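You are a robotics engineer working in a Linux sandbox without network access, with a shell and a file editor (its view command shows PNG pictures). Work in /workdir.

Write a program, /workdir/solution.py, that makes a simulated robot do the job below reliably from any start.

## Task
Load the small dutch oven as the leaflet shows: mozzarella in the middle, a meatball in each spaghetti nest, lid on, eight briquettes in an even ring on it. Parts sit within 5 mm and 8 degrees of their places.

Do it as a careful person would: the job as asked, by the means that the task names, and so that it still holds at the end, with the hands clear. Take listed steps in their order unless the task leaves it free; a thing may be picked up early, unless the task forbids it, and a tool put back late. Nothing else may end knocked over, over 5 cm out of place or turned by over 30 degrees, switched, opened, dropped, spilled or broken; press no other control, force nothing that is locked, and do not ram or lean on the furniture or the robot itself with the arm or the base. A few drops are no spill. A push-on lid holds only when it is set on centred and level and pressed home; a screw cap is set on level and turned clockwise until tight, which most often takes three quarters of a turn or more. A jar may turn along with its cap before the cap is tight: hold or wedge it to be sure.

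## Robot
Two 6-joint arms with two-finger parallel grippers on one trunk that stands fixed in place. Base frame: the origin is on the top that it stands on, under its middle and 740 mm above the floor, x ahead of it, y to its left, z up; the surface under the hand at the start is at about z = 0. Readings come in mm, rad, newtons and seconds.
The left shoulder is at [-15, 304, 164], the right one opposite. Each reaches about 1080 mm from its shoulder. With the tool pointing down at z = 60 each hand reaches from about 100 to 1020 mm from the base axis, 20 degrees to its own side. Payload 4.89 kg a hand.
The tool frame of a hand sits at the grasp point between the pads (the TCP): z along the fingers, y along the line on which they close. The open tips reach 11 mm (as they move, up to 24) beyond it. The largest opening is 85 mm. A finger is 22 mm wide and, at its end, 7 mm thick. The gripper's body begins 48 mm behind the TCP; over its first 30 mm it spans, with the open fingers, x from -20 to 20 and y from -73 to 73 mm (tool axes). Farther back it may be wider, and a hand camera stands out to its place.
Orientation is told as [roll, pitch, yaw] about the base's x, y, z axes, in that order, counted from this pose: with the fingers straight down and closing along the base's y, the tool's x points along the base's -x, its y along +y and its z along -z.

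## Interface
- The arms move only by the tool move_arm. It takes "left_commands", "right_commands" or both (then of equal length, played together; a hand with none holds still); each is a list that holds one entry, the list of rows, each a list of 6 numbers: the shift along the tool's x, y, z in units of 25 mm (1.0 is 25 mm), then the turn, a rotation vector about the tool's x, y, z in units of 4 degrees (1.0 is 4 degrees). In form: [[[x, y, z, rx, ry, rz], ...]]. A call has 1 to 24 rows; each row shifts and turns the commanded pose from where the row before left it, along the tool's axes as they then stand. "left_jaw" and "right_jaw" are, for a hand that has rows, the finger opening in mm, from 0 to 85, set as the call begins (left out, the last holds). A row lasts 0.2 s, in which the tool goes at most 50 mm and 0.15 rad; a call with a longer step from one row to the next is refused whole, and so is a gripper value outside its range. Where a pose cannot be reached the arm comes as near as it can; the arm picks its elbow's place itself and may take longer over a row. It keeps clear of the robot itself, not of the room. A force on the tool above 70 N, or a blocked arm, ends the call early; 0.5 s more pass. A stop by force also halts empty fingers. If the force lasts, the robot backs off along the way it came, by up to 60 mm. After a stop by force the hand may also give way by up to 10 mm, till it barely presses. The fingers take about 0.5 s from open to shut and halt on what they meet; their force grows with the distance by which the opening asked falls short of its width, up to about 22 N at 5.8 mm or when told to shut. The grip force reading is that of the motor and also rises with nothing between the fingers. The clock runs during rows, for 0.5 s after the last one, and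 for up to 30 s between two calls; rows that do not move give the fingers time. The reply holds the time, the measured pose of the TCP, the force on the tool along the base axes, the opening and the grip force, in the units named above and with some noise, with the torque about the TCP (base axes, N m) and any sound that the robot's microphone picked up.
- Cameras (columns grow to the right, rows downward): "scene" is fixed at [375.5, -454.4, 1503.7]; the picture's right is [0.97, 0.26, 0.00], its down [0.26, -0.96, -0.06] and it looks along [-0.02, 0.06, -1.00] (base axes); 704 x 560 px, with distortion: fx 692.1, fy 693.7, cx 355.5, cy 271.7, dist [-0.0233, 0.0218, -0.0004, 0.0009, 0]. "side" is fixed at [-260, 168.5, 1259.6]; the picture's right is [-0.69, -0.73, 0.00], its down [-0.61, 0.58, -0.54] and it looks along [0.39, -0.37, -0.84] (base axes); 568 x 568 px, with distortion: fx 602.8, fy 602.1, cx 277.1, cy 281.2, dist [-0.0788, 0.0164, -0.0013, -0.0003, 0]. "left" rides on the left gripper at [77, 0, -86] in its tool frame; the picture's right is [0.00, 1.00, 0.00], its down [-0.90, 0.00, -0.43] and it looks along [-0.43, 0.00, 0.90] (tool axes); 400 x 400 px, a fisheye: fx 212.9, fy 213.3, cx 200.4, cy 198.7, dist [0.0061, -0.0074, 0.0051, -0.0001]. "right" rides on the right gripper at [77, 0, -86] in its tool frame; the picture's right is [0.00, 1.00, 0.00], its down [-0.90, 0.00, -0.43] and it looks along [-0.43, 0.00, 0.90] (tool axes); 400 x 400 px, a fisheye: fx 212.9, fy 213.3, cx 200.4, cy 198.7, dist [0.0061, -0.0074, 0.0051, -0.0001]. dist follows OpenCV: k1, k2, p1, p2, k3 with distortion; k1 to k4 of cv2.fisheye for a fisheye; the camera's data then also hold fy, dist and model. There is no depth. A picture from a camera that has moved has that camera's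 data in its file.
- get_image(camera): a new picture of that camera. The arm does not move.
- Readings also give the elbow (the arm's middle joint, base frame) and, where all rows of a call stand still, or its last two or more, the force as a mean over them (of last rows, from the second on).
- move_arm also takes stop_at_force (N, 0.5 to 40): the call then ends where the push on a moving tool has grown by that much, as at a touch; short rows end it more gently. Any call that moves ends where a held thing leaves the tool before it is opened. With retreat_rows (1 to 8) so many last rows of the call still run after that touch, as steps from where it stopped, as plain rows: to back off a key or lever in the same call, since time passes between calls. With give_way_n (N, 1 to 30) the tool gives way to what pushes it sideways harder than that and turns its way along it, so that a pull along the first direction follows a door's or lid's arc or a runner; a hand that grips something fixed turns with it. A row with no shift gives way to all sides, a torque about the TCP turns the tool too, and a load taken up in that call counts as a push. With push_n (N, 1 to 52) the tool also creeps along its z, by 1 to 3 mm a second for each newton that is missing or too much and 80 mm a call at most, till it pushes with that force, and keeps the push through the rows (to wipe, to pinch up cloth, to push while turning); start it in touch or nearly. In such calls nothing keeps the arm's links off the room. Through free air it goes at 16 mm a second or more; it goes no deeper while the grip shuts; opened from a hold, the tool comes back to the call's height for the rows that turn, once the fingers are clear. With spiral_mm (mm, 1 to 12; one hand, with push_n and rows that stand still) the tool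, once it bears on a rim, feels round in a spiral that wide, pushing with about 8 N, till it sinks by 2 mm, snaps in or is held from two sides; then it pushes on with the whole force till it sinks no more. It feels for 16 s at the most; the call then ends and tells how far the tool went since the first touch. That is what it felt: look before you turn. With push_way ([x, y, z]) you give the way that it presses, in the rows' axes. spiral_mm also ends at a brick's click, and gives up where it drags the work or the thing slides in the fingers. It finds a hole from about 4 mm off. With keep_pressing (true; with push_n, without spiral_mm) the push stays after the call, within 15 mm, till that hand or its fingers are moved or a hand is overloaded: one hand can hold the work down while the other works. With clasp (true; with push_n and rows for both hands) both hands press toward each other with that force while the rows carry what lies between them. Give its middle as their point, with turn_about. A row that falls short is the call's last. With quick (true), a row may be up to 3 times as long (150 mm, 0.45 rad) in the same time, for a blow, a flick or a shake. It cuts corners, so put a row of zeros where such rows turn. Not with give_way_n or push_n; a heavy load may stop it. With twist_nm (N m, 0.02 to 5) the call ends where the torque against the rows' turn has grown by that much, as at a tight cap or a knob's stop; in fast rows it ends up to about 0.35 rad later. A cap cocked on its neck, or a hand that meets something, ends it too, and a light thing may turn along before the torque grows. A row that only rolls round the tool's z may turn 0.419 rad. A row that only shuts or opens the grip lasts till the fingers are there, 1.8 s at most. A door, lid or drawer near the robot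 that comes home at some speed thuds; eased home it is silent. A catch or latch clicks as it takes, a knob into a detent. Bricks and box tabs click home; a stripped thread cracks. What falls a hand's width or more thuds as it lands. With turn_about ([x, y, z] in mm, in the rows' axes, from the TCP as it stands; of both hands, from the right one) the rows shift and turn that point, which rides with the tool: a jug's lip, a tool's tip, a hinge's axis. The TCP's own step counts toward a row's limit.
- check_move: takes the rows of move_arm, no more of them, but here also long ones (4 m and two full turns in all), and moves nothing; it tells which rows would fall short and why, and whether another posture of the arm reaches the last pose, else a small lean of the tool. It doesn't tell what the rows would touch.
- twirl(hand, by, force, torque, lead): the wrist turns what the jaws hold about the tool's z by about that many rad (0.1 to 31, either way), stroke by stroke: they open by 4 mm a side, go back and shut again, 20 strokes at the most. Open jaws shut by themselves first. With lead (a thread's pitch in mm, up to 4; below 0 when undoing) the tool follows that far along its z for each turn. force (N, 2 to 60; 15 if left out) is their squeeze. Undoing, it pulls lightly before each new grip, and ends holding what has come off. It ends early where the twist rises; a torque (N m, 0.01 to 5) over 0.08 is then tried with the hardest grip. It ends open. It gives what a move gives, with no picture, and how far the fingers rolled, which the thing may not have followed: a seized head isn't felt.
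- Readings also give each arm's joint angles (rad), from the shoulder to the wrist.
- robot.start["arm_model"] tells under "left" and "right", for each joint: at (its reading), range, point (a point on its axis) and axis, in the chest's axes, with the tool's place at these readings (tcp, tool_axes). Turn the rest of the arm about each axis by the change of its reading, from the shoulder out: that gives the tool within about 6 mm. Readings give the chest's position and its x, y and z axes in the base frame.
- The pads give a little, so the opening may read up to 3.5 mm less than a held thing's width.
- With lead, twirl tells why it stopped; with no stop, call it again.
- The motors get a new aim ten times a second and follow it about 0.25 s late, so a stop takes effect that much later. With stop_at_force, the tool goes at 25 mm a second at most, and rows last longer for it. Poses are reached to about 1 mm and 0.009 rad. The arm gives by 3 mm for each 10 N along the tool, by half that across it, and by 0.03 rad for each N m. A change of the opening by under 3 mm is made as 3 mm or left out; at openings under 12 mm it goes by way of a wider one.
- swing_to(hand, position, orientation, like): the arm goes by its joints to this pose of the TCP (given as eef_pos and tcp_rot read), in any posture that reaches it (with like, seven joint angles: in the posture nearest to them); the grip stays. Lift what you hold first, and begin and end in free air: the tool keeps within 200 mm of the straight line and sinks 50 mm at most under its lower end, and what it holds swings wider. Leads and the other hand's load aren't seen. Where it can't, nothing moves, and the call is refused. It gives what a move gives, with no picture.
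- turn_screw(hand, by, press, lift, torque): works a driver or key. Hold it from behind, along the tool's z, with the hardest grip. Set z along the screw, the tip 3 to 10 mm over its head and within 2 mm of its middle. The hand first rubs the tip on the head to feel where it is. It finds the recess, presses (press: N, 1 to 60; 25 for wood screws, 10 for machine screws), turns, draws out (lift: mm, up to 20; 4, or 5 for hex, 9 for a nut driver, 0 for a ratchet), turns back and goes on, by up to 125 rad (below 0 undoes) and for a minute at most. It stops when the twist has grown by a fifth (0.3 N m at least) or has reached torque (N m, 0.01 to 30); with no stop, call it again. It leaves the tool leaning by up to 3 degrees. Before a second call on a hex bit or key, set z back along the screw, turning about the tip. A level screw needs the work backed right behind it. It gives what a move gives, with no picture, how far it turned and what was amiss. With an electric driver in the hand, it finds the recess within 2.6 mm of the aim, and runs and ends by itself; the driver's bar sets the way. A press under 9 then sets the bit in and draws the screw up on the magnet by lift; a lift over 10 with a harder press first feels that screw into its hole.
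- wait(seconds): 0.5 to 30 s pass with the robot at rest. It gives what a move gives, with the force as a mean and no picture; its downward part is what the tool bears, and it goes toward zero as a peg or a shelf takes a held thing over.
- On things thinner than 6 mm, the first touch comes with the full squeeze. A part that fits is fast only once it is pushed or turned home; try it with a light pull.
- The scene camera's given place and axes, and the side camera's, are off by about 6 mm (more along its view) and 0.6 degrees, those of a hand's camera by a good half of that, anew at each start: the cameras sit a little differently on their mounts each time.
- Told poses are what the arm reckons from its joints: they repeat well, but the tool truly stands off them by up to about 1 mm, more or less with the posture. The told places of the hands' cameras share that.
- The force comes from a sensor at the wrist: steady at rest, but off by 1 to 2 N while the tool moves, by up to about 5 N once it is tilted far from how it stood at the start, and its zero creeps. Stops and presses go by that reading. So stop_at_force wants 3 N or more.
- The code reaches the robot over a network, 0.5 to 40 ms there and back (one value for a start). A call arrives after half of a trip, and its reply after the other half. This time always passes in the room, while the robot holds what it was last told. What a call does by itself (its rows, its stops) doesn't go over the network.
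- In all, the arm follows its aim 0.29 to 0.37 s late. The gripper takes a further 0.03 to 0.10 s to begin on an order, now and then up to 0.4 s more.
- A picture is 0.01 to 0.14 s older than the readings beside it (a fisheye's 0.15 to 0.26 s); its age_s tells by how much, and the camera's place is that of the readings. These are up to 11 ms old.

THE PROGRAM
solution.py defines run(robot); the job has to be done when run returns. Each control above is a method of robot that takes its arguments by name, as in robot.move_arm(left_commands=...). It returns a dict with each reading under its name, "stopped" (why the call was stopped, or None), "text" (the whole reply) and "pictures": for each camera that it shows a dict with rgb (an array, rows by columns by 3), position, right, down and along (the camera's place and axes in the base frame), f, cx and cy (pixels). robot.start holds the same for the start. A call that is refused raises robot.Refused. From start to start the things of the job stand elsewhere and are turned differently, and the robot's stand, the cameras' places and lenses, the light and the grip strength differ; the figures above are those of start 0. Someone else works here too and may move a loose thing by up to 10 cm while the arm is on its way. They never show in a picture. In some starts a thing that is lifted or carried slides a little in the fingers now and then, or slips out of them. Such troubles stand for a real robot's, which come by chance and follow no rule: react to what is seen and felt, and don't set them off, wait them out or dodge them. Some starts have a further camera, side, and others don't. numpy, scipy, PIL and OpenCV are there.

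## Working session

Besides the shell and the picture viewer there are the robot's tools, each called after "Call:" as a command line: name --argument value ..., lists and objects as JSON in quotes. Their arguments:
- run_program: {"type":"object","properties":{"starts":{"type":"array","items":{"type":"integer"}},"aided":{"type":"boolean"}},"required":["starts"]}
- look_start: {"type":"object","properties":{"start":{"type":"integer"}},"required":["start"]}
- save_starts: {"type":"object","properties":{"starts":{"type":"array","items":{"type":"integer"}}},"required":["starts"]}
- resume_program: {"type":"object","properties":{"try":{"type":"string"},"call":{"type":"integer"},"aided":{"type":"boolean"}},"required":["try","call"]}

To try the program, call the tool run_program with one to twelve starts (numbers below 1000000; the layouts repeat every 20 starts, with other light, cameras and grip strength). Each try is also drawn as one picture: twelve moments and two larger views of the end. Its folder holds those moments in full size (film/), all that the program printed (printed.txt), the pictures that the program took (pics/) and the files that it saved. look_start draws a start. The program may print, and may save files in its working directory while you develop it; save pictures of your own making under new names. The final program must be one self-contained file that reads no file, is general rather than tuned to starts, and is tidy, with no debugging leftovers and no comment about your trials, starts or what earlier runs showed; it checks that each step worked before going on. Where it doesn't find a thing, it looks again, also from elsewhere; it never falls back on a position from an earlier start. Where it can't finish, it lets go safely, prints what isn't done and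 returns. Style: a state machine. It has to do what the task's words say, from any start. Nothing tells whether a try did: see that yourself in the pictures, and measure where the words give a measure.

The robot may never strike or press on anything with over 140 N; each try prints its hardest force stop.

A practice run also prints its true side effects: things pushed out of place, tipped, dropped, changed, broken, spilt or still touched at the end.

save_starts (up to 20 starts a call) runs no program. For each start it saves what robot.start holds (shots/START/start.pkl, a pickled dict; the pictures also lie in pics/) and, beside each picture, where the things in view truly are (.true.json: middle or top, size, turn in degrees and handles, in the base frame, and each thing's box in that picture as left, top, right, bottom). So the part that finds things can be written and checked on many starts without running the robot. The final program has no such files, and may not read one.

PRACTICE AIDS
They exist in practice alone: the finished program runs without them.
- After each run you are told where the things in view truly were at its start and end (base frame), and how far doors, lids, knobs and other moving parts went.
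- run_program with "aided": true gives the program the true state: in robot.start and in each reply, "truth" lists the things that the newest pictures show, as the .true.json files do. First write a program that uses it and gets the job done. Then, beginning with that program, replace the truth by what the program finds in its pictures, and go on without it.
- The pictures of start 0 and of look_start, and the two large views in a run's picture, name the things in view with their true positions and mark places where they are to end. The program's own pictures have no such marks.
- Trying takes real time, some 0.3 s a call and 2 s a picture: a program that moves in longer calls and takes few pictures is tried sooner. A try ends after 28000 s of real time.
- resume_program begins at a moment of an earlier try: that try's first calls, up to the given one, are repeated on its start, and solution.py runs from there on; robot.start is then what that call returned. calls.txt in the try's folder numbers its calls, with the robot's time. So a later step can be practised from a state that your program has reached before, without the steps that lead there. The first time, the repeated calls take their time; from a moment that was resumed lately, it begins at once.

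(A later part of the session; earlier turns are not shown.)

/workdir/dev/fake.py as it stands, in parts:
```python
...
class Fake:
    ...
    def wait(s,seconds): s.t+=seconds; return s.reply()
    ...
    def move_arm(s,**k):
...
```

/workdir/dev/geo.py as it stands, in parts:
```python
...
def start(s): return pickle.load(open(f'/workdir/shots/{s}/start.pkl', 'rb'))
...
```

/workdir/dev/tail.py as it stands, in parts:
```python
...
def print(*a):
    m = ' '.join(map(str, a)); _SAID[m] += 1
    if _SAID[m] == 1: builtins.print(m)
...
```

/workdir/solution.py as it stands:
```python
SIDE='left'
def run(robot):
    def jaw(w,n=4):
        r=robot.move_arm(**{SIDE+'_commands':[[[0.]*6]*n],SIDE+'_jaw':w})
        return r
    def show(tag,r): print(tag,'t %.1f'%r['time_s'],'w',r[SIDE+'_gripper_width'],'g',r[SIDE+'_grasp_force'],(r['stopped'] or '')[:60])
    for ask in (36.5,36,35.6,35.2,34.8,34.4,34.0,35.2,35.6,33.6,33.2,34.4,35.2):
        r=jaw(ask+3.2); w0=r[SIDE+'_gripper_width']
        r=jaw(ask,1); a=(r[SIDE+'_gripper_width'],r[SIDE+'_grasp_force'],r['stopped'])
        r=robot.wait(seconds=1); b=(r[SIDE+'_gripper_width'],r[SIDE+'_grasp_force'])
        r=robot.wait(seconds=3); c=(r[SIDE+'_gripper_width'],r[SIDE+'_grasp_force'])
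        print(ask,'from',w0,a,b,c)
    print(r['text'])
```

```bash
cd /workdir; for r in runs/015_start{40,43,44,46,47,49,53,57,59} runs/014_start{9,13,22}; do echo -n "$(basename $r): "; for a in 47.0 25.0 35.0 0.0; do echo -n " [$a] "; grep -E "jaw $a " $r/trace.txt | head -3| sed -E 's/.* w ([0-9.]+) g ([0-9.]+).*/\1\/\2/' | tr '\n' ' '; done; echo; done; grep -E "jaw 3[34]|SNAG" runs/012_start1/trace.txt | cut -c1-140 | head; ls runs/012_start1 runs/013_start28; grep -E "jaw 3[34]|SNAG" runs/013_start{28,30,34,35}/trace.txt | cut -c1-160 | head -20
```

```text
015_start40:  [47.0] 50.0/10.2 49.7/6.9 50.8/12.0  [25.0] 28.3/10.7 30.1/16.2 28.7/11.0  [35.0] 40.9/16.9 40.9/17.3 40.9/16.6  [0.0] 0.0/23.6 52.1/29.3 
015_start43:  [47.0] 50.0/6.3 49.0/3.3 50.3/9.4  [25.0] 28.6/7.2 29.2/8.8 29.2/9.3  [35.0] 40.8/17.8 40.8/18.3 40.8/17.8  [0.0] 0.0/18.6 52.4/23.0 
015_start44:  [47.0] 50.1/6.5 49.1/4.1 51.2/9.3  [25.0] 30.0/10.8 28.9/7.1 29.2/10.0  [35.0] 40.8/16.0 40.8/16.4 40.8/16.5  [0.0] 13.7/27.7 
015_start46:  [47.0] 49.2/5.8 50.4/9.5 50.4/11.8  [25.0] 28.8/12.8 29.9/18.7 29.2/12.6  [35.0] 40.7/19.4 40.7/19.3 40.7/19.0  [0.0] 52.0/33.4 
015_start47:  [47.0] 50.2/9.7 48.3/3.9 50.9/11.9  [25.0] 29.6/14.6 30.4/17.3 28.5/12.2  [35.0] 40.7/20.1 40.7/20.7 40.7/20.2  [0.0] 0.0/32.6 14.1/40.7 
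015_start49:  [47.0] 50.3/8.7 49.5/6.5 51.1/11.2  [25.0] 29.6/10.3 30.0/12.0 29.2/9.9  [35.0] 41.0/20.0 41.3/20.1 41.3/20.4  [0.0] 0.0/10.4 0.0/17.3 51.9/20.9 
015_start53:  [47.0] 50.0/8.0 49.1/6.6 50.0/8.3  [25.0] 30.0/13.7 28.8/10.9 29.5/14.7  [35.0] 41.2/16.9 40.7/16.8 40.7/16.8  [0.0] 13.6/29.0 
015_start57:  [47.0] 49.3/6.2 50.9/10.2 49.6/7.3  [25.0] 29.1/12.5 28.5/9.3 28.8/12.6  [35.0] 41.3/21.3 40.8/21.3 40.8/21.5  [0.0] 0.0/28.8 14.1/35.5 
015_start59:  [47.0] 49.1/6.3 48.7/5.1 50.4/9.9  [25.0] 30.0/15.4 28.3/12.1 30.0/15.9  [35.0] 40.7/19.8 40.7/19.9 40.7/20.4  [0.0] 13.7/40.1 
014_start9:  [47.0] 50.1/12.4 50.4/13.5 50.1/10.5  [25.0] 28.8/15.2 30.5/22.4 29.1/15.0  [35.0] 40.9/23.1 40.9/22.8 40.9/22.9  [0.0] 0.0/31.4 0.0/30.2 52.1/38.6 
014_start13:  [47.0] 50.4/7.8 49.7/6.7 50.4/9.1  [25.0] 30.1/12.6 28.7/9.8 29.7/12.6  [35.0] 40.9/18.8 40.9/19.4 40.9/19.8  [0.0] 13.6/33.0 
014_start22:  [47.0] 50.1/8.7 49.7/7.5 49.7/6.6  [25.0] 28.3/9.3 29.2/11.3 28.3/9.1  [35.0] 40.8/19.2 40.8/18.6 40.8/18.8  [0.0] 14.0/23.5 
   SNAG the fingers missed the mozzarella
   SNAG the fingers missed the mozzarella
   SNAG the fingers missed the mozzarella
   SNAG the fingers missed the mozzarella
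   SNAG the mozzarella isn't where it was
   SNAG there is no free way for the left arm
   SNAG there is no free way for the left arm
   SNAG there is no free way for the left arm
   SNAG there is no free way for the left arm
   SNAG there is no free way for the left arm
runs/012_start1:
calls.txt
film
film.png
log.pkl
pics
printed.txt
solution.py
trace.txt

runs/013_start28:
calls.txt
film
film.png
log.pkl
pics
printed.txt
solution.py
trace.txt
runs/013_start28/trace.txt:   SNAG the oven isn't where it was
runs/013_start28/trace.txt:   SNAG the oven isn't where it was
runs/013_start28/trace.txt:   SNAG the oven isn't where it was
runs/013_start28/trace.txt:   SNAG the oven isn't where it was
runs/013_start28/trace.txt:   SNAG the oven isn't where it was
runs/013_start28/trace.txt:   SNAG the oven isn't where it was
runs/013_start28/trace.txt:   SNAG the oven isn't where it was
runs/013_start28/trace.txt:   SNAG the oven isn't where it was
runs/013_start28/trace.txt:   SNAG the oven isn't where it was
runs/013_start28/trace.txt:   SNAG the oven isn't where it was
runs/013_start28/trace.txt:   SNAG the oven isn't where it was
runs/013_start28/trace.txt:   SNAG the oven isn't where it was
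runs/013_start28/trace.txt:   SNAG the oven isn't where it was
runs/013_start28/trace.txt:   SNAG the oven isn't where it was
runs/013_start28/trace.txt:   SNAG the oven isn't where it was
runs/013_start28/trace.txt:   SNAG the oven isn't where it was
runs/013_start28/trace.txt:   SNAG the oven isn't where it was
runs/013_start28/trace.txt:   SNAG the oven isn't where it was
runs/013_start28/trace.txt:   SNAG the oven isn't where it was
runs/013_start28/trace.txt:   SNAG the oven isn't where it was
```

```bash
cd /workdir; cat > dev/g2.py <<'E'
import numpy as np
STEP=4.0
def run(robot):
    SIDE='left' if robot.start['left_gripper_width']<60 else 'right'
    def jaw(w,n=1):
        return robot.move_arm(**{SIDE+'_commands':[[[0.]*6]*n],SIDE+'_jaw':w})
    out=[]
    for ask in np.arange(36.0,32.7,-0.2):
        r=jaw(ask+STEP); w0=r[SIDE+'_gripper_width']
        r=jaw(float(ask)); a=(r[SIDE+'_gripper_width'],r[SIDE+'_grasp_force'],(r['stopped'] or '')[30:50])
        rs=[robot.wait(seconds=0.5) for _ in range(4)]
        print('%.1f'%ask,w0,a,'%.1f'%np.mean([r[SIDE+'_gripper_width'] for r in rs]),[r[SIDE+'_grasp_force'] for r in rs])
        if a[2]: break
E
cp dev/g2.py solution.py
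```

```text
(no output)
```

Call:
resume_program --try "015_start51" --call 28

```text
start 51: the program ran to its end; ended at 115 s after 60 calls; force stops 0; side effects: mozzarella broken; picture: runs/017_start51/film.png
truly, at the start (base frame, mm): small oven lid middle [226.0, -663.0, 26.0], turned 171.0 degrees; mozzarella piece middle [182.0, 16.0, 15.0], turned 95.0 degrees; spaghetti nest middle [252.0, 14.0, 17.0], turned -85.0 degrees; frozen meatball middle [187.0, -44.0, 18.0], turned -85.0 degrees; spaghetti nest middle [260.0, -68.0, 17.0], turned -15.0 degrees; frozen meatball middle [193.0, -104.0, 18.0], turned 15.0 degrees; spaghetti nest middle [267.0, -149.0, 17.0], turned 55.0 degrees; frozen meatball middle [198.0, -164.0, 18.0], turned 115.0 degrees; quick-light briquette middle [482.0, 57.0, 17.0], turned -103.0 degrees; quick-light briquette middle [466.0, -9.0, 17.0], turned -98.0 degrees; quick-light briquette middle [450.0, -75.0, 17.0], turned -105.0 degrees; quick-light briquette middle [434.0, -141.0, 17.0], turned -108.0 degrees; quick-light briquette middle [548.0, 41.0, 17.0], turned -110.0 degrees; quick-light briquette middle [532.0, -25.0, 17.0], turned -109.0 degrees; quick-light briquette middle [516.0, -91.0, 17.0], turned -104.0 degrees; quick-light briquette middle [501.0, -157.0, 17.0], turned -110.0 degrees
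truly, at the end (base frame, mm): small oven lid middle [226.0, -663.0, 26.0], turned 171.0 degrees; mozzarella piece middle [182.0, 15.0, 15.0], turned 95.0 degrees; spaghetti nest middle [252.0, 14.0, 17.0], turned -85.0 degrees; frozen meatball middle [187.0, -44.0, 18.0], turned -85.0 degrees; spaghetti nest middle [260.0, -68.0, 17.0], turned -15.0 degrees; frozen meatball middle [193.0, -104.0, 18.0], turned 15.0 degrees; spaghetti nest middle [267.0, -149.0, 17.0], turned 55.0 degrees; frozen meatball middle [198.0, -164.0, 18.0], turned 115.0 degrees; quick-light briquette middle [482.0, 57.0, 17.0], turned -103.0 degrees; quick-light briquette middle [466.0, -9.0, 17.0], turned -98.0 degrees; quick-light briquette middle [450.0, -75.0, 17.0], turned -105.0 degrees; quick-light briquette middle [434.0, -141.0, 17.0], turned -108.0 degrees; quick-light briquette middle [548.0, 41.0, 17.0], turned -110.0 degrees; quick-light briquette middle [532.0, -25.0, 17.0], turned -109.0 degrees; quick-light briquette middle [516.0, -91.0, 17.0], turned -104.0 degrees; quick-light briquette middle [501.0, -157.0, 17.0], turned -110.0 degrees
36.0 40.0 (36.0, 0.2, '') 36.0 [0.1, 0.1, 0.0, 0.2]
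35.8 40.0 (36.0, 0.0, '') 36.0 [0.1, 0.0, 0.1, 0.1]
35.6 40.0 (36.0, 0.1, '') 36.0 [0.1, 0.1, 0.1, 0.1]
35.4 39.2 (35.5, 0.9, '') 35.3 [0.5, 0.6, 0.3, 1.0]
35.2 39.2 (35.5, 0.2, '') 35.5 [0.3, 1.0, 0.2, 0.2]
35.0 39.7 (35.5, 0.1, '') 35.5 [0.1, 0.8, 0.2, 0.8]
34.8 38.4 (35.2, 1.5, '') 35.2 [2.1, 1.6, 1.1, 1.5]
34.6 38.7 (35.2, 1.0, '') 35.2 [1.0, 0.9, 1.1, 0.6]
34.4 38.1 (34.7, 2.3, '') 34.7 [1.8, 2.1, 1.8, 1.7]
34.2 38.7 (36.0, 0.2, ' the held thing left') 36.0 [0.1, 0.0, 0.1, 0.1]
```

Call:
resume_program --try "015_start46" --call 34

```text
start 46: the program ran to its end; ended at 126 s after 66 calls; force stops 0; side effects: mozzarella is still touched; picture: runs/018_start46/film.png
truly, at the start (base frame, mm): small oven lid middle [236.0, -814.0, 26.0], turned 116.0 degrees; mozzarella piece middle [167.0, -115.0, 15.0], turned 106.0 degrees; spaghetti nest middle [237.0, -104.0, 17.0], turned -74.0 degrees; frozen meatball middle [184.0, -173.0, 18.0], turned -74.0 degrees; spaghetti nest middle [259.0, -183.0, 17.0], turned -4.0 degrees; frozen meatball middle [200.0, -231.0, 18.0], turned 26.0 degrees; spaghetti nest middle [281.0, -262.0, 17.0], turned 66.0 degrees; frozen meatball middle [216.0, -288.0, 18.0], turned 126.0 degrees; quick-light briquette middle [418.0, -85.0, 17.0], turned -89.0 degrees; quick-light briquette middle [418.0, -153.0, 17.0], turned -85.0 degrees; quick-light briquette middle [418.0, -221.0, 17.0], turned -92.0 degrees; quick-light briquette middle [417.0, -289.0, 17.0], turned -95.0 degrees; quick-light briquette middle [486.0, -85.0, 17.0], turned -97.0 degrees; quick-light briquette middle [486.0, -153.0, 17.0], turned -96.0 degrees; quick-light briquette middle [486.0, -221.0, 17.0], turned -91.0 degrees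; quick-light briquette middle [485.0, -289.0, 17.0], turned -97.0 degrees
truly, at the end (base frame, mm): small oven lid middle [236.0, -814.0, 26.0], turned 116.0 degrees; mozzarella piece middle [168.0, -116.0, 15.0], turned 105.0 degrees; spaghetti nest middle [237.0, -104.0, 17.0], turned -74.0 degrees; frozen meatball middle [184.0, -173.0, 18.0], turned -74.0 degrees; spaghetti nest middle [259.0, -183.0, 17.0], turned -4.0 degrees; frozen meatball middle [200.0, -231.0, 18.0], turned 26.0 degrees; spaghetti nest middle [281.0, -262.0, 17.0], turned 66.0 degrees; frozen meatball middle [216.0, -288.0, 18.0], turned 126.0 degrees; quick-light briquette middle [418.0, -85.0, 17.0], turned -89.0 degrees; quick-light briquette middle [418.0, -153.0, 17.0], turned -85.0 degrees; quick-light briquette middle [418.0, -221.0, 17.0], turned -92.0 degrees; quick-light briquette middle [417.0, -289.0, 17.0], turned -95.0 degrees; quick-light briquette middle [486.0, -85.0, 17.0], turned -97.0 degrees; quick-light briquette middle [486.0, -153.0, 17.0], turned -96.0 degrees; quick-light briquette middle [486.0, -221.0, 17.0], turned -91.0 degrees; quick-light briquette middle [485.0, -289.0, 17.0], turned -97.0 degrees
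36.0 40.0 (36.1, 0.0, '') 36.1 [0.0, 0.0, 0.0, 0.1]
35.8 40.0 (36.1, 0.0, '') 36.1 [0.0, 0.1, 0.1, 0.0]
35.6 40.0 (36.1, 0.0, '') 36.1 [0.1, 0.1, 0.1, 0.1]
35.4 39.1 (35.2, 1.1, '') 35.2 [0.7, 1.0, 0.5, 0.4]
35.2 39.1 (35.2, 0.0, '') 35.2 [0.0, 0.1, 0.0, 0.0]
35.0 39.1 (35.2, 0.1, '') 35.2 [0.2, 0.1, 0.1, 0.2]
34.8 39.1 (35.2, 0.1, '') 35.2 [0.1, 0.1, 0.0, 0.0]
34.6 38.4 (34.7, 1.4, '') 34.7 [1.7, 1.1, 1.5, 1.0]
34.4 38.9 (35.2, 1.3, '') 35.2 [0.7, 0.9, 0.6, 0.6]
34.2 38.0 (34.7, 1.9, '') 34.7 [2.0, 2.2, 1.5, 2.6]
34.0 38.4 (36.8, 0.1, ' the held thing left') 34.0 [1.6, 1.1, 1.3, 0.6]
```

```bash
cd /workdir; for r in runs/01[234]_start*; do grep -A12 -E "jaw 34\.[25] " $r/trace.txt | grep -E "jaw 34| rows |in hand" | head -4 | sed -E 's/.* w ([0-9.]+) g ([0-9.]+).*/\1\/\2/' | tr '\n' ' ' | sed "s|^|$(basename $r) |"; echo; done | grep . ; cat > dev/g3.py <<'E'
import numpy as np
def run(robot):
    SIDE='left' if robot.start['left_gripper_width']>60 else 'right'
    def jaw(w,n=1):
        return robot.move_arm(**{SIDE+'_commands':[[[0.]*6]*n],SIDE+'_jaw':float(w)})[SIDE+'_gripper_width']
    for frm in (46,41,39.5):
        out=[]
        for ask in np.arange(36.0,33.45,-0.1):
            a=jaw(frm); out.append('%.1f'%jaw(ask))
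        print(frm,a,' '.join(out))
    print('rep',[(jaw(46),jaw(34.8)) for _ in range(6)])
E
cp dev/g3.py solution.py
```

```text
012_start0 35.2/2.9    in hand [-2.5  0.2 -0.5] tilt 1  35.2/2.1 35.2/2.0 
012_start13 35.3/2.1    in hand [ 1.5 -0.2 -1.8] tilt 0  35.3/2.2 35.3/1.9 
012_start17 35.2/1.5    in hand [ 2.8  0.2 -2.8] tilt 1  35.2/1.6 35.2/2.5 
012_start5 35.2/1.7    in hand [ 1.4 -0.7 -2.4] tilt 1  35.2/0.8 35.2/2.1 
012_start9 35.3/1.9    in hand [ 0.4  0.6 -2.3] tilt 1  35.3/2.2 35.3/2.2 
013_start22 35.2/1.9    in hand [ 1.7  0.2 -0.8] tilt 1  35.2/1.7 35.2/1.9 
013_start23 35.1/2.5    in hand [ 1.4  0.2 -1. ] tilt 0  35.1/3.0 35.1/3.1 
013_start24 35.3/1.2    in hand [ 3.  -0.3 -0.9] tilt 0  35.3/1.4 35.3/1.4 
013_start26 35.2/2.5    in hand [-0.1 -0.2 -1.1] tilt 0  35.2/1.9 35.2/2.0 
013_start27 35.1/2.6    in hand [-0.6 -0.2 -2. ] tilt 1  35.1/3.2 35.1/2.1 
013_start31 35.1/1.7    in hand [0.  0.  0.8] tilt 0  35.1/1.7 35.1/1.9 
013_start32 34.7/2.4    in hand [ 0.4 -0.2 -0.6] tilt 0  34.7/1.7 34.7/1.8 
013_start36 35.2/1.4    in hand [-0.6 -0.2  0.5] tilt 0  35.2/1.7 35.2/2.0 
014_start13 35.3/2.0    in hand [-0.1 -0.3 -1.2] tilt 0  35.3/2.7 35.3/1.7 
014_start22 35.2/1.9    in hand [ 0.9  0.  -0.4] tilt 0  35.2/1.7 35.2/1.4 
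014_start23 35.1/2.3    in hand [-0.3  0.4 -1.6] tilt 0  35.1/3.3 35.1/3.0 
014_start28 34.8/2.7    in hand [-0.1  0.5 -1.9] tilt 0  34.8/2.5 34.8/2.5 
014_start30 35.1/1.9    in hand [-0.3 -0.4 -0.4] tilt 0  35.1/1.7 35.1/1.7 
014_start32 34.7/1.6    in hand [-0.7 -0.  -1.9] tilt 0  34.7/1.6 34.7/1.5 
014_start34 34.7/1.2    in hand [-0.4  0.   0.4] tilt 0  34.7/1.0 34.7/1.3 
014_start35 35.2/2.0    in hand [ 0.4 -0.2 -1.3] tilt 0  35.2/1.8 35.2/1.6 
014_start36 35.2/1.2 35.2/2.6    in hand [-0.4 -0.3 -0.8] tilt 0  35.2/2.2 
014_start38 35.3/1.5    in hand [ 0.4 -0.5 -0.4] tilt 1  35.3/2.1 35.3/1.9 
014_start39 35.2/2.3 34.6/0.0 35.2/2.6    in hand [-0.1 -0.  -0.6] tilt 0  
014_start9 34.7/2.2    in hand [ 1.1 -0.2 -0.6] tilt 0  34.7/1.7 34.7/2.3 
```

Call:
resume_program --try "015_start46" --call 34

```text
start 46: the program ran to its end; ended at 232 s after 168 calls; force stops 0; side effects: none; picture: runs/019_start46/film.png
truly, at the start (base frame, mm): small oven lid middle [236.0, -814.0, 26.0], turned 116.0 degrees; mozzarella piece middle [167.0, -115.0, 15.0], turned 106.0 degrees; spaghetti nest middle [237.0, -104.0, 17.0], turned -74.0 degrees; frozen meatball middle [184.0, -173.0, 18.0], turned -74.0 degrees; spaghetti nest middle [259.0, -183.0, 17.0], turned -4.0 degrees; frozen meatball middle [200.0, -231.0, 18.0], turned 26.0 degrees; spaghetti nest middle [281.0, -262.0, 17.0], turned 66.0 degrees; frozen meatball middle [216.0, -288.0, 18.0], turned 126.0 degrees; quick-light briquette middle [418.0, -85.0, 17.0], turned -89.0 degrees; quick-light briquette middle [418.0, -153.0, 17.0], turned -85.0 degrees; quick-light briquette middle [418.0, -221.0, 17.0], turned -92.0 degrees; quick-light briquette middle [417.0, -289.0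, 17.0], turned -95.0 degrees; quick-light briquette middle [486.0, -85.0, 17.0], turned -97.0 degrees; quick-light briquette middle [486.0, -153.0, 17.0], turned -96.0 degrees; quick-light briquette middle [486.0, -221.0, 17.0], turned -91.0 degrees; quick-light briquette middle [485.0, -289.0, 17.0], turned -97.0 degrees
truly, at the end (base frame, mm): small oven lid middle [236.0, -814.0, 26.0], turned 116.0 degrees; mozzarella piece middle [167.0, -115.0, 15.0], turned 106.0 degrees; spaghetti nest middle [237.0, -104.0, 17.0], turned -74.0 degrees; frozen meatball middle [184.0, -173.0, 18.0], turned -74.0 degrees; spaghetti nest middle [259.0, -183.0, 17.0], turned -4.0 degrees; frozen meatball middle [200.0, -231.0, 18.0], turned 26.0 degrees; spaghetti nest middle [281.0, -262.0, 17.0], turned 66.0 degrees; frozen meatball middle [216.0, -288.0, 18.0], turned 126.0 degrees; quick-light briquette middle [418.0, -85.0, 17.0], turned -89.0 degrees; quick-light briquette middle [418.0, -153.0, 17.0], turned -85.0 degrees; quick-light briquette middle [418.0, -221.0, 17.0], turned -92.0 degrees; quick-light briquette middle [417.0, -289.0, 17.0], turned -95.0 degrees; quick-light briquette middle [486.0, -85.0, 17.0], turned -97.0 degrees; quick-light briquette middle [486.0, -153.0, 17.0], turned -96.0 degrees; quick-light briquette middle [486.0, -221.0, 17.0], turned -91.0 degrees; quick-light briquette middle [485.0, -289.0, 17.0], turned -97.0 degrees
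46 46.5 36.3 36.3 36.3 35.2 35.2 35.2 35.2 35.2 35.2 35.2 35.2 35.2 35.2 34.5 34.5 34.5 34.5 34.5 34.5 34.5 34.5 34.5 34.5 33.1 33.1 33.1
41 41.2 36.3 36.3 36.3 36.3 35.2 35.2 35.2 35.2 35.2 35.2 35.2 35.2 35.2 35.2 34.5 34.5 34.5 34.0 34.0 34.0 34.0 34.0 34.0 34.0 33.1 33.1
39.5 39.1 36.1 36.1 36.1 36.1 36.1 35.2 35.2 35.2 35.2 35.2 35.2 35.2 35.2 35.2 35.2 34.0 34.0 34.0 34.0 34.0 34.0 34.0 34.0 34.0 33.1 33.1
rep [(46.0, 35.2), (46.0, 35.2), (46.0, 35.2), (46.0, 35.2), (46.0, 35.2), (46.0, 35.2)]
```

```bash
cd /workdir; cat > dev/g4.py <<'E'
import numpy as np
def run(robot):
    SIDE='left' if robot.start['left_gripper_width']<60 else 'right'
    def jaw(w,n=4):
        return robot.move_arm(**{SIDE+'_commands':[[[0.]*6]*n],SIDE+'_jaw':w})
    for ask,n in ((35.2,6),(34.9,6),(34.7,10),(34.55,16),(34.4,16),(34.2,16),(34.0,16),(33.8,8)):
        out=[]
        for k in range(n):
            jaw(46.0,1)
            r=jaw(ask); out.append('%.1f/%.1f'%(r[SIDE+'_gripper_width'],r[SIDE+'_grasp_force']))
            if r['stopped']: break
        print(ask,' '.join(out),(r['stopped'] or '')[30:50])
        if r['stopped']: break
    r=robot.wait(seconds=1); print(r[SIDE+'_gripper_width'],r[SIDE+'_grasp_force'])
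    jaw(46.0)
E
cp dev/g4.py solution.py
```

```text
(no output)
```

Call:
resume_program --try "015_start51" --call 28

```text
start 51: the program ran to its end; ended at 204 s after 112 calls; force stops 0; side effects: mozzarella broken; picture: runs/020_start51/film.png
truly, at the start (base frame, mm): small oven lid middle [226.0, -663.0, 26.0], turned 171.0 degrees; mozzarella piece middle [182.0, 16.0, 15.0], turned 95.0 degrees; spaghetti nest middle [252.0, 14.0, 17.0], turned -85.0 degrees; frozen meatball middle [187.0, -44.0, 18.0], turned -85.0 degrees; spaghetti nest middle [260.0, -68.0, 17.0], turned -15.0 degrees; frozen meatball middle [193.0, -104.0, 18.0], turned 15.0 degrees; spaghetti nest middle [267.0, -149.0, 17.0], turned 55.0 degrees; frozen meatball middle [198.0, -164.0, 18.0], turned 115.0 degrees; quick-light briquette middle [482.0, 57.0, 17.0], turned -103.0 degrees; quick-light briquette middle [466.0, -9.0, 17.0], turned -98.0 degrees; quick-light briquette middle [450.0, -75.0, 17.0], turned -105.0 degrees; quick-light briquette middle [434.0, -141.0, 17.0], turned -108.0 degrees; quick-light briquette middle [548.0, 41.0, 17.0], turned -110.0 degrees; quick-light briquette middle [532.0, -25.0, 17.0], turned -109.0 degrees; quick-light briquette middle [516.0, -91.0, 17.0], turned -104.0 degrees; quick-light briquette middle [501.0, -157.0, 17.0], turned -110.0 degrees
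truly, at the end (base frame, mm): small oven lid middle [226.0, -663.0, 26.0], turned 171.0 degrees; mozzarella piece middle [181.0, 14.0, 15.0], turned 95.0 degrees; spaghetti nest middle [252.0, 14.0, 17.0], turned -85.0 degrees; frozen meatball middle [187.0, -44.0, 18.0], turned -85.0 degrees; spaghetti nest middle [260.0, -68.0, 17.0], turned -15.0 degrees; frozen meatball middle [193.0, -104.0, 18.0], turned 15.0 degrees; spaghetti nest middle [267.0, -149.0, 17.0], turned 55.0 degrees; frozen meatball middle [198.0, -164.0, 18.0], turned 115.0 degrees; quick-light briquette middle [482.0, 57.0, 17.0], turned -103.0 degrees; quick-light briquette middle [466.0, -9.0, 17.0], turned -98.0 degrees; quick-light briquette middle [450.0, -75.0, 17.0], turned -105.0 degrees; quick-light briquette middle [434.0, -141.0, 17.0], turned -108.0 degrees; quick-light briquette middle [548.0, 41.0, 17.0], turned -110.0 degrees; quick-light briquette middle [532.0, -25.0, 17.0], turned -109.0 degrees; quick-light briquette middle [516.0, -91.0, 17.0], turned -104.0 degrees; quick-light briquette middle [501.0, -157.0, 17.0], turned -110.0 degrees
35.2 35.2/0.0 35.5/0.3 35.5/1.3 35.5/0.2 35.5/0.4 35.5/0.0 
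34.9 35.2/1.5 35.2/0.7 35.5/0.6 35.5/0.6 35.5/0.2 35.2/1.0 
34.7 35.2/1.1 35.5/0.5 35.2/1.8 35.2/1.2 35.2/0.6 35.5/0.7 35.2/1.8 35.2/1.2 35.2/0.9 35.5/0.7 
34.55 35.2/1.9 35.2/0.7 35.2/1.3 34.7/1.6 35.2/1.5 34.4/5.1 35.2/2.0 34.4/5.0 35.2/1.5 35.2/1.0 34.7/2.2 35.2/1.2 35.2/0.9 34.7/1.8 35.2/1.4 35.2/1.2 
34.4 34.7/1.8 35.2/1.7 35.2/1.2 34.7/1.9 35.2/1.4 35.2/0.7 34.7/2.2 35.2/1.3 35.2/1.4 34.7/1.9 35.2/1.4 35.2/0.9 34.7/2.0 35.2/1.2 35.2/1.0 34.7/2.2 
34.2 33.9/0.0  the held thing left
33.9 0.0
```

Call:
resume_program --try "015_start45" --call 50

```text
start 45: the program ran to its end; ended at 156 s after 50 calls; force stops 0; side effects: none; picture: runs/021_start45/film.png
truly, at the start (base frame, mm): small oven lid middle [268.0, -320.0, 26.0], turned -87.0 degrees; mozzarella piece middle [220.0, 406.0, 15.0], turned 77.0 degrees; spaghetti nest middle [286.0, 382.0, 17.0], turned -103.0 degrees; frozen meatball middle [206.0, 347.0, 18.0], turned -103.0 degrees; spaghetti nest middle [267.0, 302.0, 17.0], turned -33.0 degrees; frozen meatball middle [192.0, 289.0, 18.0], turned -3.0 degrees; spaghetti nest middle [249.0, 222.0, 17.0], turned 37.0 degrees; frozen meatball middle [179.0, 230.0, 18.0], turned 97.0 degrees; quick-light briquette middle [441.0, 418.0, 17.0], turned -93.0 degrees; quick-light briquette middle [437.0, 351.0, 17.0], turned -88.0 degrees; quick-light briquette middle [432.0, 283.0, 17.0], turned -95.0 degrees; quick-light briquette middle [428.0, 215.0, 17.0], turned -98.0 degrees; quick-light briquette middle [509.0, 414.0, 17.0], turned -100.0 degrees; quick-light briquette middle [505.0, 346.0, 17.0], turned -100.0 degrees; quick-light briquette middle [500.0, 278.0, 17.0], turned -95.0 degrees; quick-light briquette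 middle [496.0, 211.0, 17.0], turned -100.0 degrees
truly, at the end (base frame, mm): small oven lid middle [268.0, -320.0, 26.0], turned -87.0 degrees; mozzarella piece middle [219.0, 405.0, 15.0], turned 77.0 degrees; spaghetti nest middle [286.0, 382.0, 17.0], turned -103.0 degrees; frozen meatball middle [206.0, 347.0, 18.0], turned -103.0 degrees; spaghetti nest middle [267.0, 302.0, 17.0], turned -33.0 degrees; frozen meatball middle [192.0, 289.0, 18.0], turned -3.0 degrees; spaghetti nest middle [249.0, 222.0, 17.0], turned 37.0 degrees; frozen meatball middle [179.0, 230.0, 18.0], turned 97.0 degrees; quick-light briquette middle [441.0, 418.0, 17.0], turned -93.0 degrees; quick-light briquette middle [437.0, 351.0, 17.0], turned -88.0 degrees; quick-light briquette middle [432.0, 283.0, 17.0], turned -95.0 degrees; quick-light briquette middle [428.0, 215.0, 17.0], turned -98.0 degrees; quick-light briquette middle [509.0, 414.0, 17.0], turned -100.0 degrees; quick-light briquette middle [505.0, 346.0, 17.0], turned -100.0 degrees; quick-light briquette middle [500.0, 278.0, 17.0], turned -95.0 degrees; quick-light briquette middle [496.0, 211.0, 17.0], turned -100.0 degrees
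35.2 35.6/0.3 36.0/0.9 36.0/0.6 35.2/1.6 35.6/1.0 36.0/0.9 
34.9 35.2/1.1 35.6/0.9 36.0/0.4 35.2/1.0 35.6/1.3 35.6/0.0 
34.7 35.2/0.6 35.6/0.9 35.2/1.4 35.6/0.5 35.2/1.3 35.6/0.6 35.2/1.7 35.6/0.9 35.2/1.6 35.6/1.0 
34.55 35.2/1.8 37.2/0.1 the held thing left 
34.4 0.5
```

```bash
cd /workdir; cat > dev/g5.py <<'E'
import numpy as np
def run(robot):
    SIDE='left' if robot.start['left_gripper_width']<60 else 'right'
    rng=np.random.default_rng(0)
    def jaw(w,n=4):
        return robot.move_arm(**{SIDE+'_commands':[[[0.]*6]*n],SIDE+'_jaw':float(w)})
    for ask in (35.3,35.1,34.9,34.8,34.7,34.6,34.4):
      for frm in (46,40):
        out=[]
        for k in range(14):
            jaw(frm+rng.uniform(-.5,.5),1)
            r=jaw(ask,2); g=[r[SIDE+'_grasp_force']]+[robot.wait(seconds=0.5)[SIDE+'_grasp_force'] for _ in range(2)]
            out.append(np.mean(g))
            if r['stopped']: break
        print(ask,frm,' '.join('%.1f'%v for v in sorted(out)),(r['stopped'] or '')[30:50],r[SIDE+'_gripper_width'])
        if r['stopped']: break
      if r['stopped']: break
    jaw(46.0)
E
cp dev/g5.py solution.py
```

```text
(no output)
```

Call:
resume_program --try "015_start45" --call 50

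```text
start 45: the program ran to its end; ended at 815 s after 689 calls; force stops 0; side effects: none; picture: runs/022_start45/film.png
truly, at the start (base frame, mm): small oven lid middle [268.0, -320.0, 26.0], turned -87.0 degrees; mozzarella piece middle [220.0, 406.0, 15.0], turned 77.0 degrees; spaghetti nest middle [286.0, 382.0, 17.0], turned -103.0 degrees; frozen meatball middle [206.0, 347.0, 18.0], turned -103.0 degrees; spaghetti nest middle [267.0, 302.0, 17.0], turned -33.0 degrees; frozen meatball middle [192.0, 289.0, 18.0], turned -3.0 degrees; spaghetti nest middle [249.0, 222.0, 17.0], turned 37.0 degrees; frozen meatball middle [179.0, 230.0, 18.0], turned 97.0 degrees; quick-light briquette middle [441.0, 418.0, 17.0], turned -93.0 degrees; quick-light briquette middle [437.0, 351.0, 17.0], turned -88.0 degrees; quick-light briquette middle [432.0, 283.0, 17.0], turned -95.0 degrees; quick-light briquette middle [428.0, 215.0, 17.0], turned -98.0 degrees; quick-light briquette middle [509.0, 414.0, 17.0], turned -100.0 degrees; quick-light briquette middle [505.0, 346.0, 17.0], turned -100.0 degrees; quick-light briquette middle [500.0, 278.0, 17.0], turned -95.0 degrees; quick-light briquette middle [496.0, 211.0, 17.0], turned -100.0 degrees
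truly, at the end (base frame, mm): small oven lid middle [268.0, -320.0, 26.0], turned -87.0 degrees; mozzarella piece middle [218.0, 406.0, 15.0], turned 76.0 degrees; spaghetti nest middle [286.0, 382.0, 17.0], turned -103.0 degrees; frozen meatball middle [206.0, 347.0, 18.0], turned -103.0 degrees; spaghetti nest middle [267.0, 302.0, 17.0], turned -33.0 degrees; frozen meatball middle [192.0, 289.0, 18.0], turned -3.0 degrees; spaghetti nest middle [249.0, 222.0, 17.0], turned 37.0 degrees; frozen meatball middle [179.0, 230.0, 18.0], turned 97.0 degrees; quick-light briquette middle [441.0, 418.0, 17.0], turned -93.0 degrees; quick-light briquette middle [437.0, 351.0, 17.0], turned -88.0 degrees; quick-light briquette middle [432.0, 283.0, 17.0], turned -95.0 degrees; quick-light briquette middle [428.0, 215.0, 17.0], turned -98.0 degrees; quick-light briquette middle [509.0, 414.0, 17.0], turned -100.0 degrees; quick-light briquette middle [505.0, 346.0, 17.0], turned -100.0 degrees; quick-light briquette middle [500.0, 278.0, 17.0], turned -95.0 degrees; quick-light briquette middle [496.0, 211.0, 17.0], turned -100.0 degrees
35.3 46 0.0 0.0 0.0 0.0 0.0 0.1 0.1 0.1 0.1 0.1 0.1 0.4 0.6 0.9  36.0
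35.3 40 0.1 0.1 0.2 0.3 0.4 0.4 0.5 0.5 0.6 0.8 0.8 0.9 1.0 1.0  36.0
35.1 46 0.2 0.3 0.4 0.5 0.7 0.9 0.9 0.9 1.0 1.2 1.3 1.4 1.4 1.5  35.6
35.1 40 0.3 0.4 0.5 0.6 0.6 0.7 0.7 0.7 0.7 0.9 1.1 1.2 1.3 1.5  35.2
34.9 46 0.2 0.2 0.4 0.5 0.6 0.6 0.8 0.8 0.8 0.8 1.0 1.3 1.4 1.5  36.0
34.9 40 0.4 0.5 0.6 0.6 0.6 0.7 0.8 0.8 0.9 0.9 0.9 1.0 1.2 1.5  35.6
34.8 46 0.8 0.9 0.9 1.0 1.0 1.2 1.4 1.6 1.6 1.7 1.8 1.9 1.9 1.9  35.6
34.8 40 0.6 0.7 0.7 0.8 1.0 1.0 1.1 1.4 1.5 1.5 1.6 1.7 1.8 1.8  35.6
34.7 46 0.6 0.6 0.7 0.7 0.7 0.8 1.1 1.2 1.6 1.6 1.7 1.7 1.8 1.8  35.6
34.7 40 0.5 0.7 0.7 0.7 0.7 0.8 0.9 1.4 1.5 1.6 1.7 1.7 1.9 2.0  35.6
34.6 46 0.6 0.7 0.7 0.8 0.9 0.9 0.9 1.5 1.5 1.5 1.6 1.6 1.6 2.0  35.2
34.6 40 0.7 0.8 0.8 0.9 0.9 0.9 1.0 1.2 1.5 1.6 1.6 1.7 1.8 1.9  35.2
34.4 46 0.0 1.2 1.5 2.0 the held thing left  36.8
```

Call:
resume_program --try "015_start51" --call 28

```text
start 51: the program ran to its end; ended at 909 s after 785 calls; force stops 0; side effects: none; picture: runs/023_start51/film.png
truly, at the start (base frame, mm): small oven lid middle [226.0, -663.0, 26.0], turned 171.0 degrees; mozzarella piece middle [182.0, 16.0, 15.0], turned 95.0 degrees; spaghetti nest middle [252.0, 14.0, 17.0], turned -85.0 degrees; frozen meatball middle [187.0, -44.0, 18.0], turned -85.0 degrees; spaghetti nest middle [260.0, -68.0, 17.0], turned -15.0 degrees; frozen meatball middle [193.0, -104.0, 18.0], turned 15.0 degrees; spaghetti nest middle [267.0, -149.0, 17.0], turned 55.0 degrees; frozen meatball middle [198.0, -164.0, 18.0], turned 115.0 degrees; quick-light briquette middle [482.0, 57.0, 17.0], turned -103.0 degrees; quick-light briquette middle [466.0, -9.0, 17.0], turned -98.0 degrees; quick-light briquette middle [450.0, -75.0, 17.0], turned -105.0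 degrees; quick-light briquette middle [434.0, -141.0, 17.0], turned -108.0 degrees; quick-light briquette middle [548.0, 41.0, 17.0], turned -110.0 degrees; quick-light briquette middle [532.0, -25.0, 17.0], turned -109.0 degrees; quick-light briquette middle [516.0, -91.0, 17.0], turned -104.0 degrees; quick-light briquette middle [501.0, -157.0, 17.0], turned -110.0 degrees
truly, at the end (base frame, mm): small oven lid middle [226.0, -663.0, 26.0], turned 171.0 degrees; mozzarella piece middle [180.0, 13.0, 15.0], turned 94.0 degrees; spaghetti nest middle [252.0, 14.0, 17.0], turned -85.0 degrees; frozen meatball middle [187.0, -44.0, 18.0], turned -85.0 degrees; spaghetti nest middle [260.0, -68.0, 17.0], turned -15.0 degrees; frozen meatball middle [193.0, -104.0, 18.0], turned 15.0 degrees; spaghetti nest middle [267.0, -149.0, 17.0], turned 55.0 degrees; frozen meatball middle [198.0, -164.0, 18.0], turned 115.0 degrees; quick-light briquette middle [482.0, 57.0, 17.0], turned -103.0 degrees; quick-light briquette middle [466.0, -9.0, 17.0], turned -98.0 degrees; quick-light briquette middle [450.0, -75.0, 17.0], turned -105.0 degrees; quick-light briquette middle [434.0, -141.0, 17.0], turned -108.0 degrees; quick-light briquette middle [548.0, 41.0, 17.0], turned -110.0 degrees; quick-light briquette middle [532.0, -25.0, 17.0], turned -109.0 degrees; quick-light briquette middle [516.0, -91.0, 17.0], turned -104.0 degrees; quick-light briquette middle [501.0, -157.0, 17.0], turned -110.0 degrees
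35.3 46 0.0 0.0 0.0 0.1 0.1 0.1 0.1 0.1 0.1 0.1 0.3 0.4 0.8 1.0  35.5
35.3 40 0.0 0.0 0.0 0.0 0.0 0.0 0.1 0.1 0.1 0.1 0.1 0.1 0.1 0.2  35.5
35.1 46 0.0 0.0 0.0 0.1 0.1 0.1 0.1 0.1 0.4 0.6 0.7 0.7 0.9 1.3  35.5
35.1 40 0.0 0.0 0.0 0.0 0.0 0.0 0.0 0.0 0.1 0.1 0.1 0.1 0.1 0.1  35.5
34.9 46 0.4 0.5 0.5 0.6 0.6 0.6 0.6 0.7 0.7 0.8 1.0 1.3 1.4 1.6  35.5
34.9 40 0.3 0.3 0.3 0.4 0.5 0.6 0.7 0.9 0.9 1.0 1.1 1.3 1.4 1.5  35.5
34.8 46 0.4 0.5 0.5 0.7 0.7 0.8 0.8 1.0 1.0 1.1 1.1 1.3 1.4 1.6  35.5
34.8 40 0.4 0.5 0.6 0.7 0.7 0.8 0.8 1.0 1.1 1.1 1.4 1.6 1.7 1.8  35.2
34.7 46 0.4 0.4 0.5 0.7 0.8 0.9 1.0 1.0 1.1 1.1 1.2 1.9 1.9 5.1  35.5
34.7 40 0.5 0.5 0.6 0.7 0.7 0.9 1.0 1.0 1.2 1.3 1.3 1.4 1.4 1.6  35.2
34.6 46 0.2 0.6 0.6 0.7 0.7 0.8 0.8 1.0 1.1 1.3 1.8 2.0 2.1 4.7  34.7
34.6 40 0.5 0.5 0.6 0.7 0.8 0.8 0.8 1.2 1.3 1.4 1.7 1.9 1.9 2.0  34.7
34.4 46 0.8 0.9 1.1 1.2 1.3 1.3 1.3 1.3 1.5 1.6 1.7 2.0 2.5 5.1  35.2
34.4 40 0.5 0.7 0.9 1.0 1.1 1.1 1.2 1.4 1.6 1.8 1.9 2.1 2.1 2.3  34.7
```

Call:
resume_program --try "015_start46" --call 34

```text
start 46: the program ran to its end; ended at 897 s after 785 calls; force stops 0; side effects: none; picture: runs/024_start46/film.png
truly, at the start (base frame, mm): small oven lid middle [236.0, -814.0, 26.0], turned 116.0 degrees; mozzarella piece middle [167.0, -115.0, 15.0], turned 106.0 degrees; spaghetti nest middle [237.0, -104.0, 17.0], turned -74.0 degrees; frozen meatball middle [184.0, -173.0, 18.0], turned -74.0 degrees; spaghetti nest middle [259.0, -183.0, 17.0], turned -4.0 degrees; frozen meatball middle [200.0, -231.0, 18.0], turned 26.0 degrees; spaghetti nest middle [281.0, -262.0, 17.0], turned 66.0 degrees; frozen meatball middle [216.0, -288.0, 18.0], turned 126.0 degrees; quick-light briquette middle [418.0, -85.0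, 17.0], turned -89.0 degrees; quick-light briquette middle [418.0, -153.0, 17.0], turned -85.0 degrees; quick-light briquette middle [418.0, -221.0, 17.0], turned -92.0 degrees; quick-light briquette middle [417.0, -289.0, 17.0], turned -95.0 degrees; quick-light briquette middle [486.0, -85.0, 17.0], turned -97.0 degrees; quick-light briquette middle [486.0, -153.0, 17.0], turned -96.0 degrees; quick-light briquette middle [486.0, -221.0, 17.0], turned -91.0 degrees; quick-light briquette middle [485.0, -289.0, 17.0], turned -97.0 degrees
truly, at the end (base frame, mm): small oven lid middle [236.0, -814.0, 26.0], turned 116.0 degrees; mozzarella piece middle [168.0, -116.0, 15.0], turned 105.0 degrees; spaghetti nest middle [237.0, -104.0, 17.0], turned -74.0 degrees; frozen meatball middle [184.0, -173.0, 18.0], turned -74.0 degrees; spaghetti nest middle [259.0, -183.0, 17.0], turned -4.0 degrees; frozen meatball middle [200.0, -231.0, 18.0], turned 26.0 degrees; spaghetti nest middle [281.0, -262.0, 17.0], turned 66.0 degrees; frozen meatball middle [216.0, -288.0, 18.0], turned 126.0 degrees; quick-light briquette middle [418.0, -85.0, 17.0], turned -89.0 degrees; quick-light briquette middle [418.0, -153.0, 17.0], turned -85.0 degrees; quick-light briquette middle [418.0, -221.0, 17.0], turned -92.0 degrees; quick-light briquette middle [417.0, -289.0, 17.0], turned -95.0 degrees; quick-light briquette middle [486.0, -85.0, 17.0], turned -97.0 degrees; quick-light briquette middle [486.0, -153.0, 17.0], turned -96.0 degrees; quick-light briquette middle [486.0, -221.0, 17.0], turned -91.0 degrees; quick-light briquette middle [485.0, -289.0, 17.0], turned -97.0 degrees
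35.3 46 0.0 0.0 0.0 0.1 0.1 0.1 0.1 0.1 0.1 0.1 0.1 0.1 0.2 0.7  35.6
35.3 40 0.0 0.0 0.0 0.0 0.1 0.1 0.1 0.1 0.1 0.1 0.1 0.1 0.1 0.1  35.6
35.1 46 0.0 0.0 0.0 0.0 0.0 0.0 0.1 0.1 0.1 0.1 0.1 0.1 0.1 0.1  35.6
35.1 40 0.0 0.0 0.0 0.0 0.0 0.0 0.0 0.0 0.0 0.1 0.1 0.1 0.1 0.1  35.6
34.9 46 0.0 0.0 0.0 0.0 0.0 0.0 0.1 0.1 0.1 0.1 0.1 0.1 0.1 0.1  35.6
34.9 40 0.0 0.0 0.0 0.0 0.0 0.0 0.0 0.1 0.1 0.1 0.1 0.1 0.1 0.2  35.6
34.8 46 0.0 0.0 0.0 0.1 0.1 0.3 0.3 0.6 0.7 0.8 0.8 1.2 1.5 1.5  34.7
34.8 40 0.0 0.0 0.1 0.1 0.1 0.1 0.1 0.2 0.6 0.7 0.9 1.0 1.3 1.7  34.7
34.7 46 0.0 0.1 0.2 0.3 0.5 0.7 0.7 0.8 0.9 0.9 1.2 1.4 1.4 1.6  35.2
34.7 40 0.1 0.6 0.7 0.8 0.8 0.8 0.9 0.9 1.2 1.3 1.3 1.5 1.6 1.6  34.7
34.6 46 0.5 0.6 0.6 0.7 0.7 0.8 0.8 0.8 0.8 0.9 1.3 1.4 1.7 1.8  35.2
34.6 40 0.6 0.6 0.7 0.7 0.8 0.8 0.9 0.9 0.9 1.2 1.3 1.7 1.8 1.9  35.2
34.4 46 0.6 0.7 0.7 0.8 0.9 1.0 1.0 1.0 1.1 1.3 1.5 1.5 1.7 1.7  35.2
34.4 40 0.6 0.6 0.8 0.8 0.8 0.9 0.9 1.0 1.0 1.3 1.4 1.4 1.5 1.6  34.7
```

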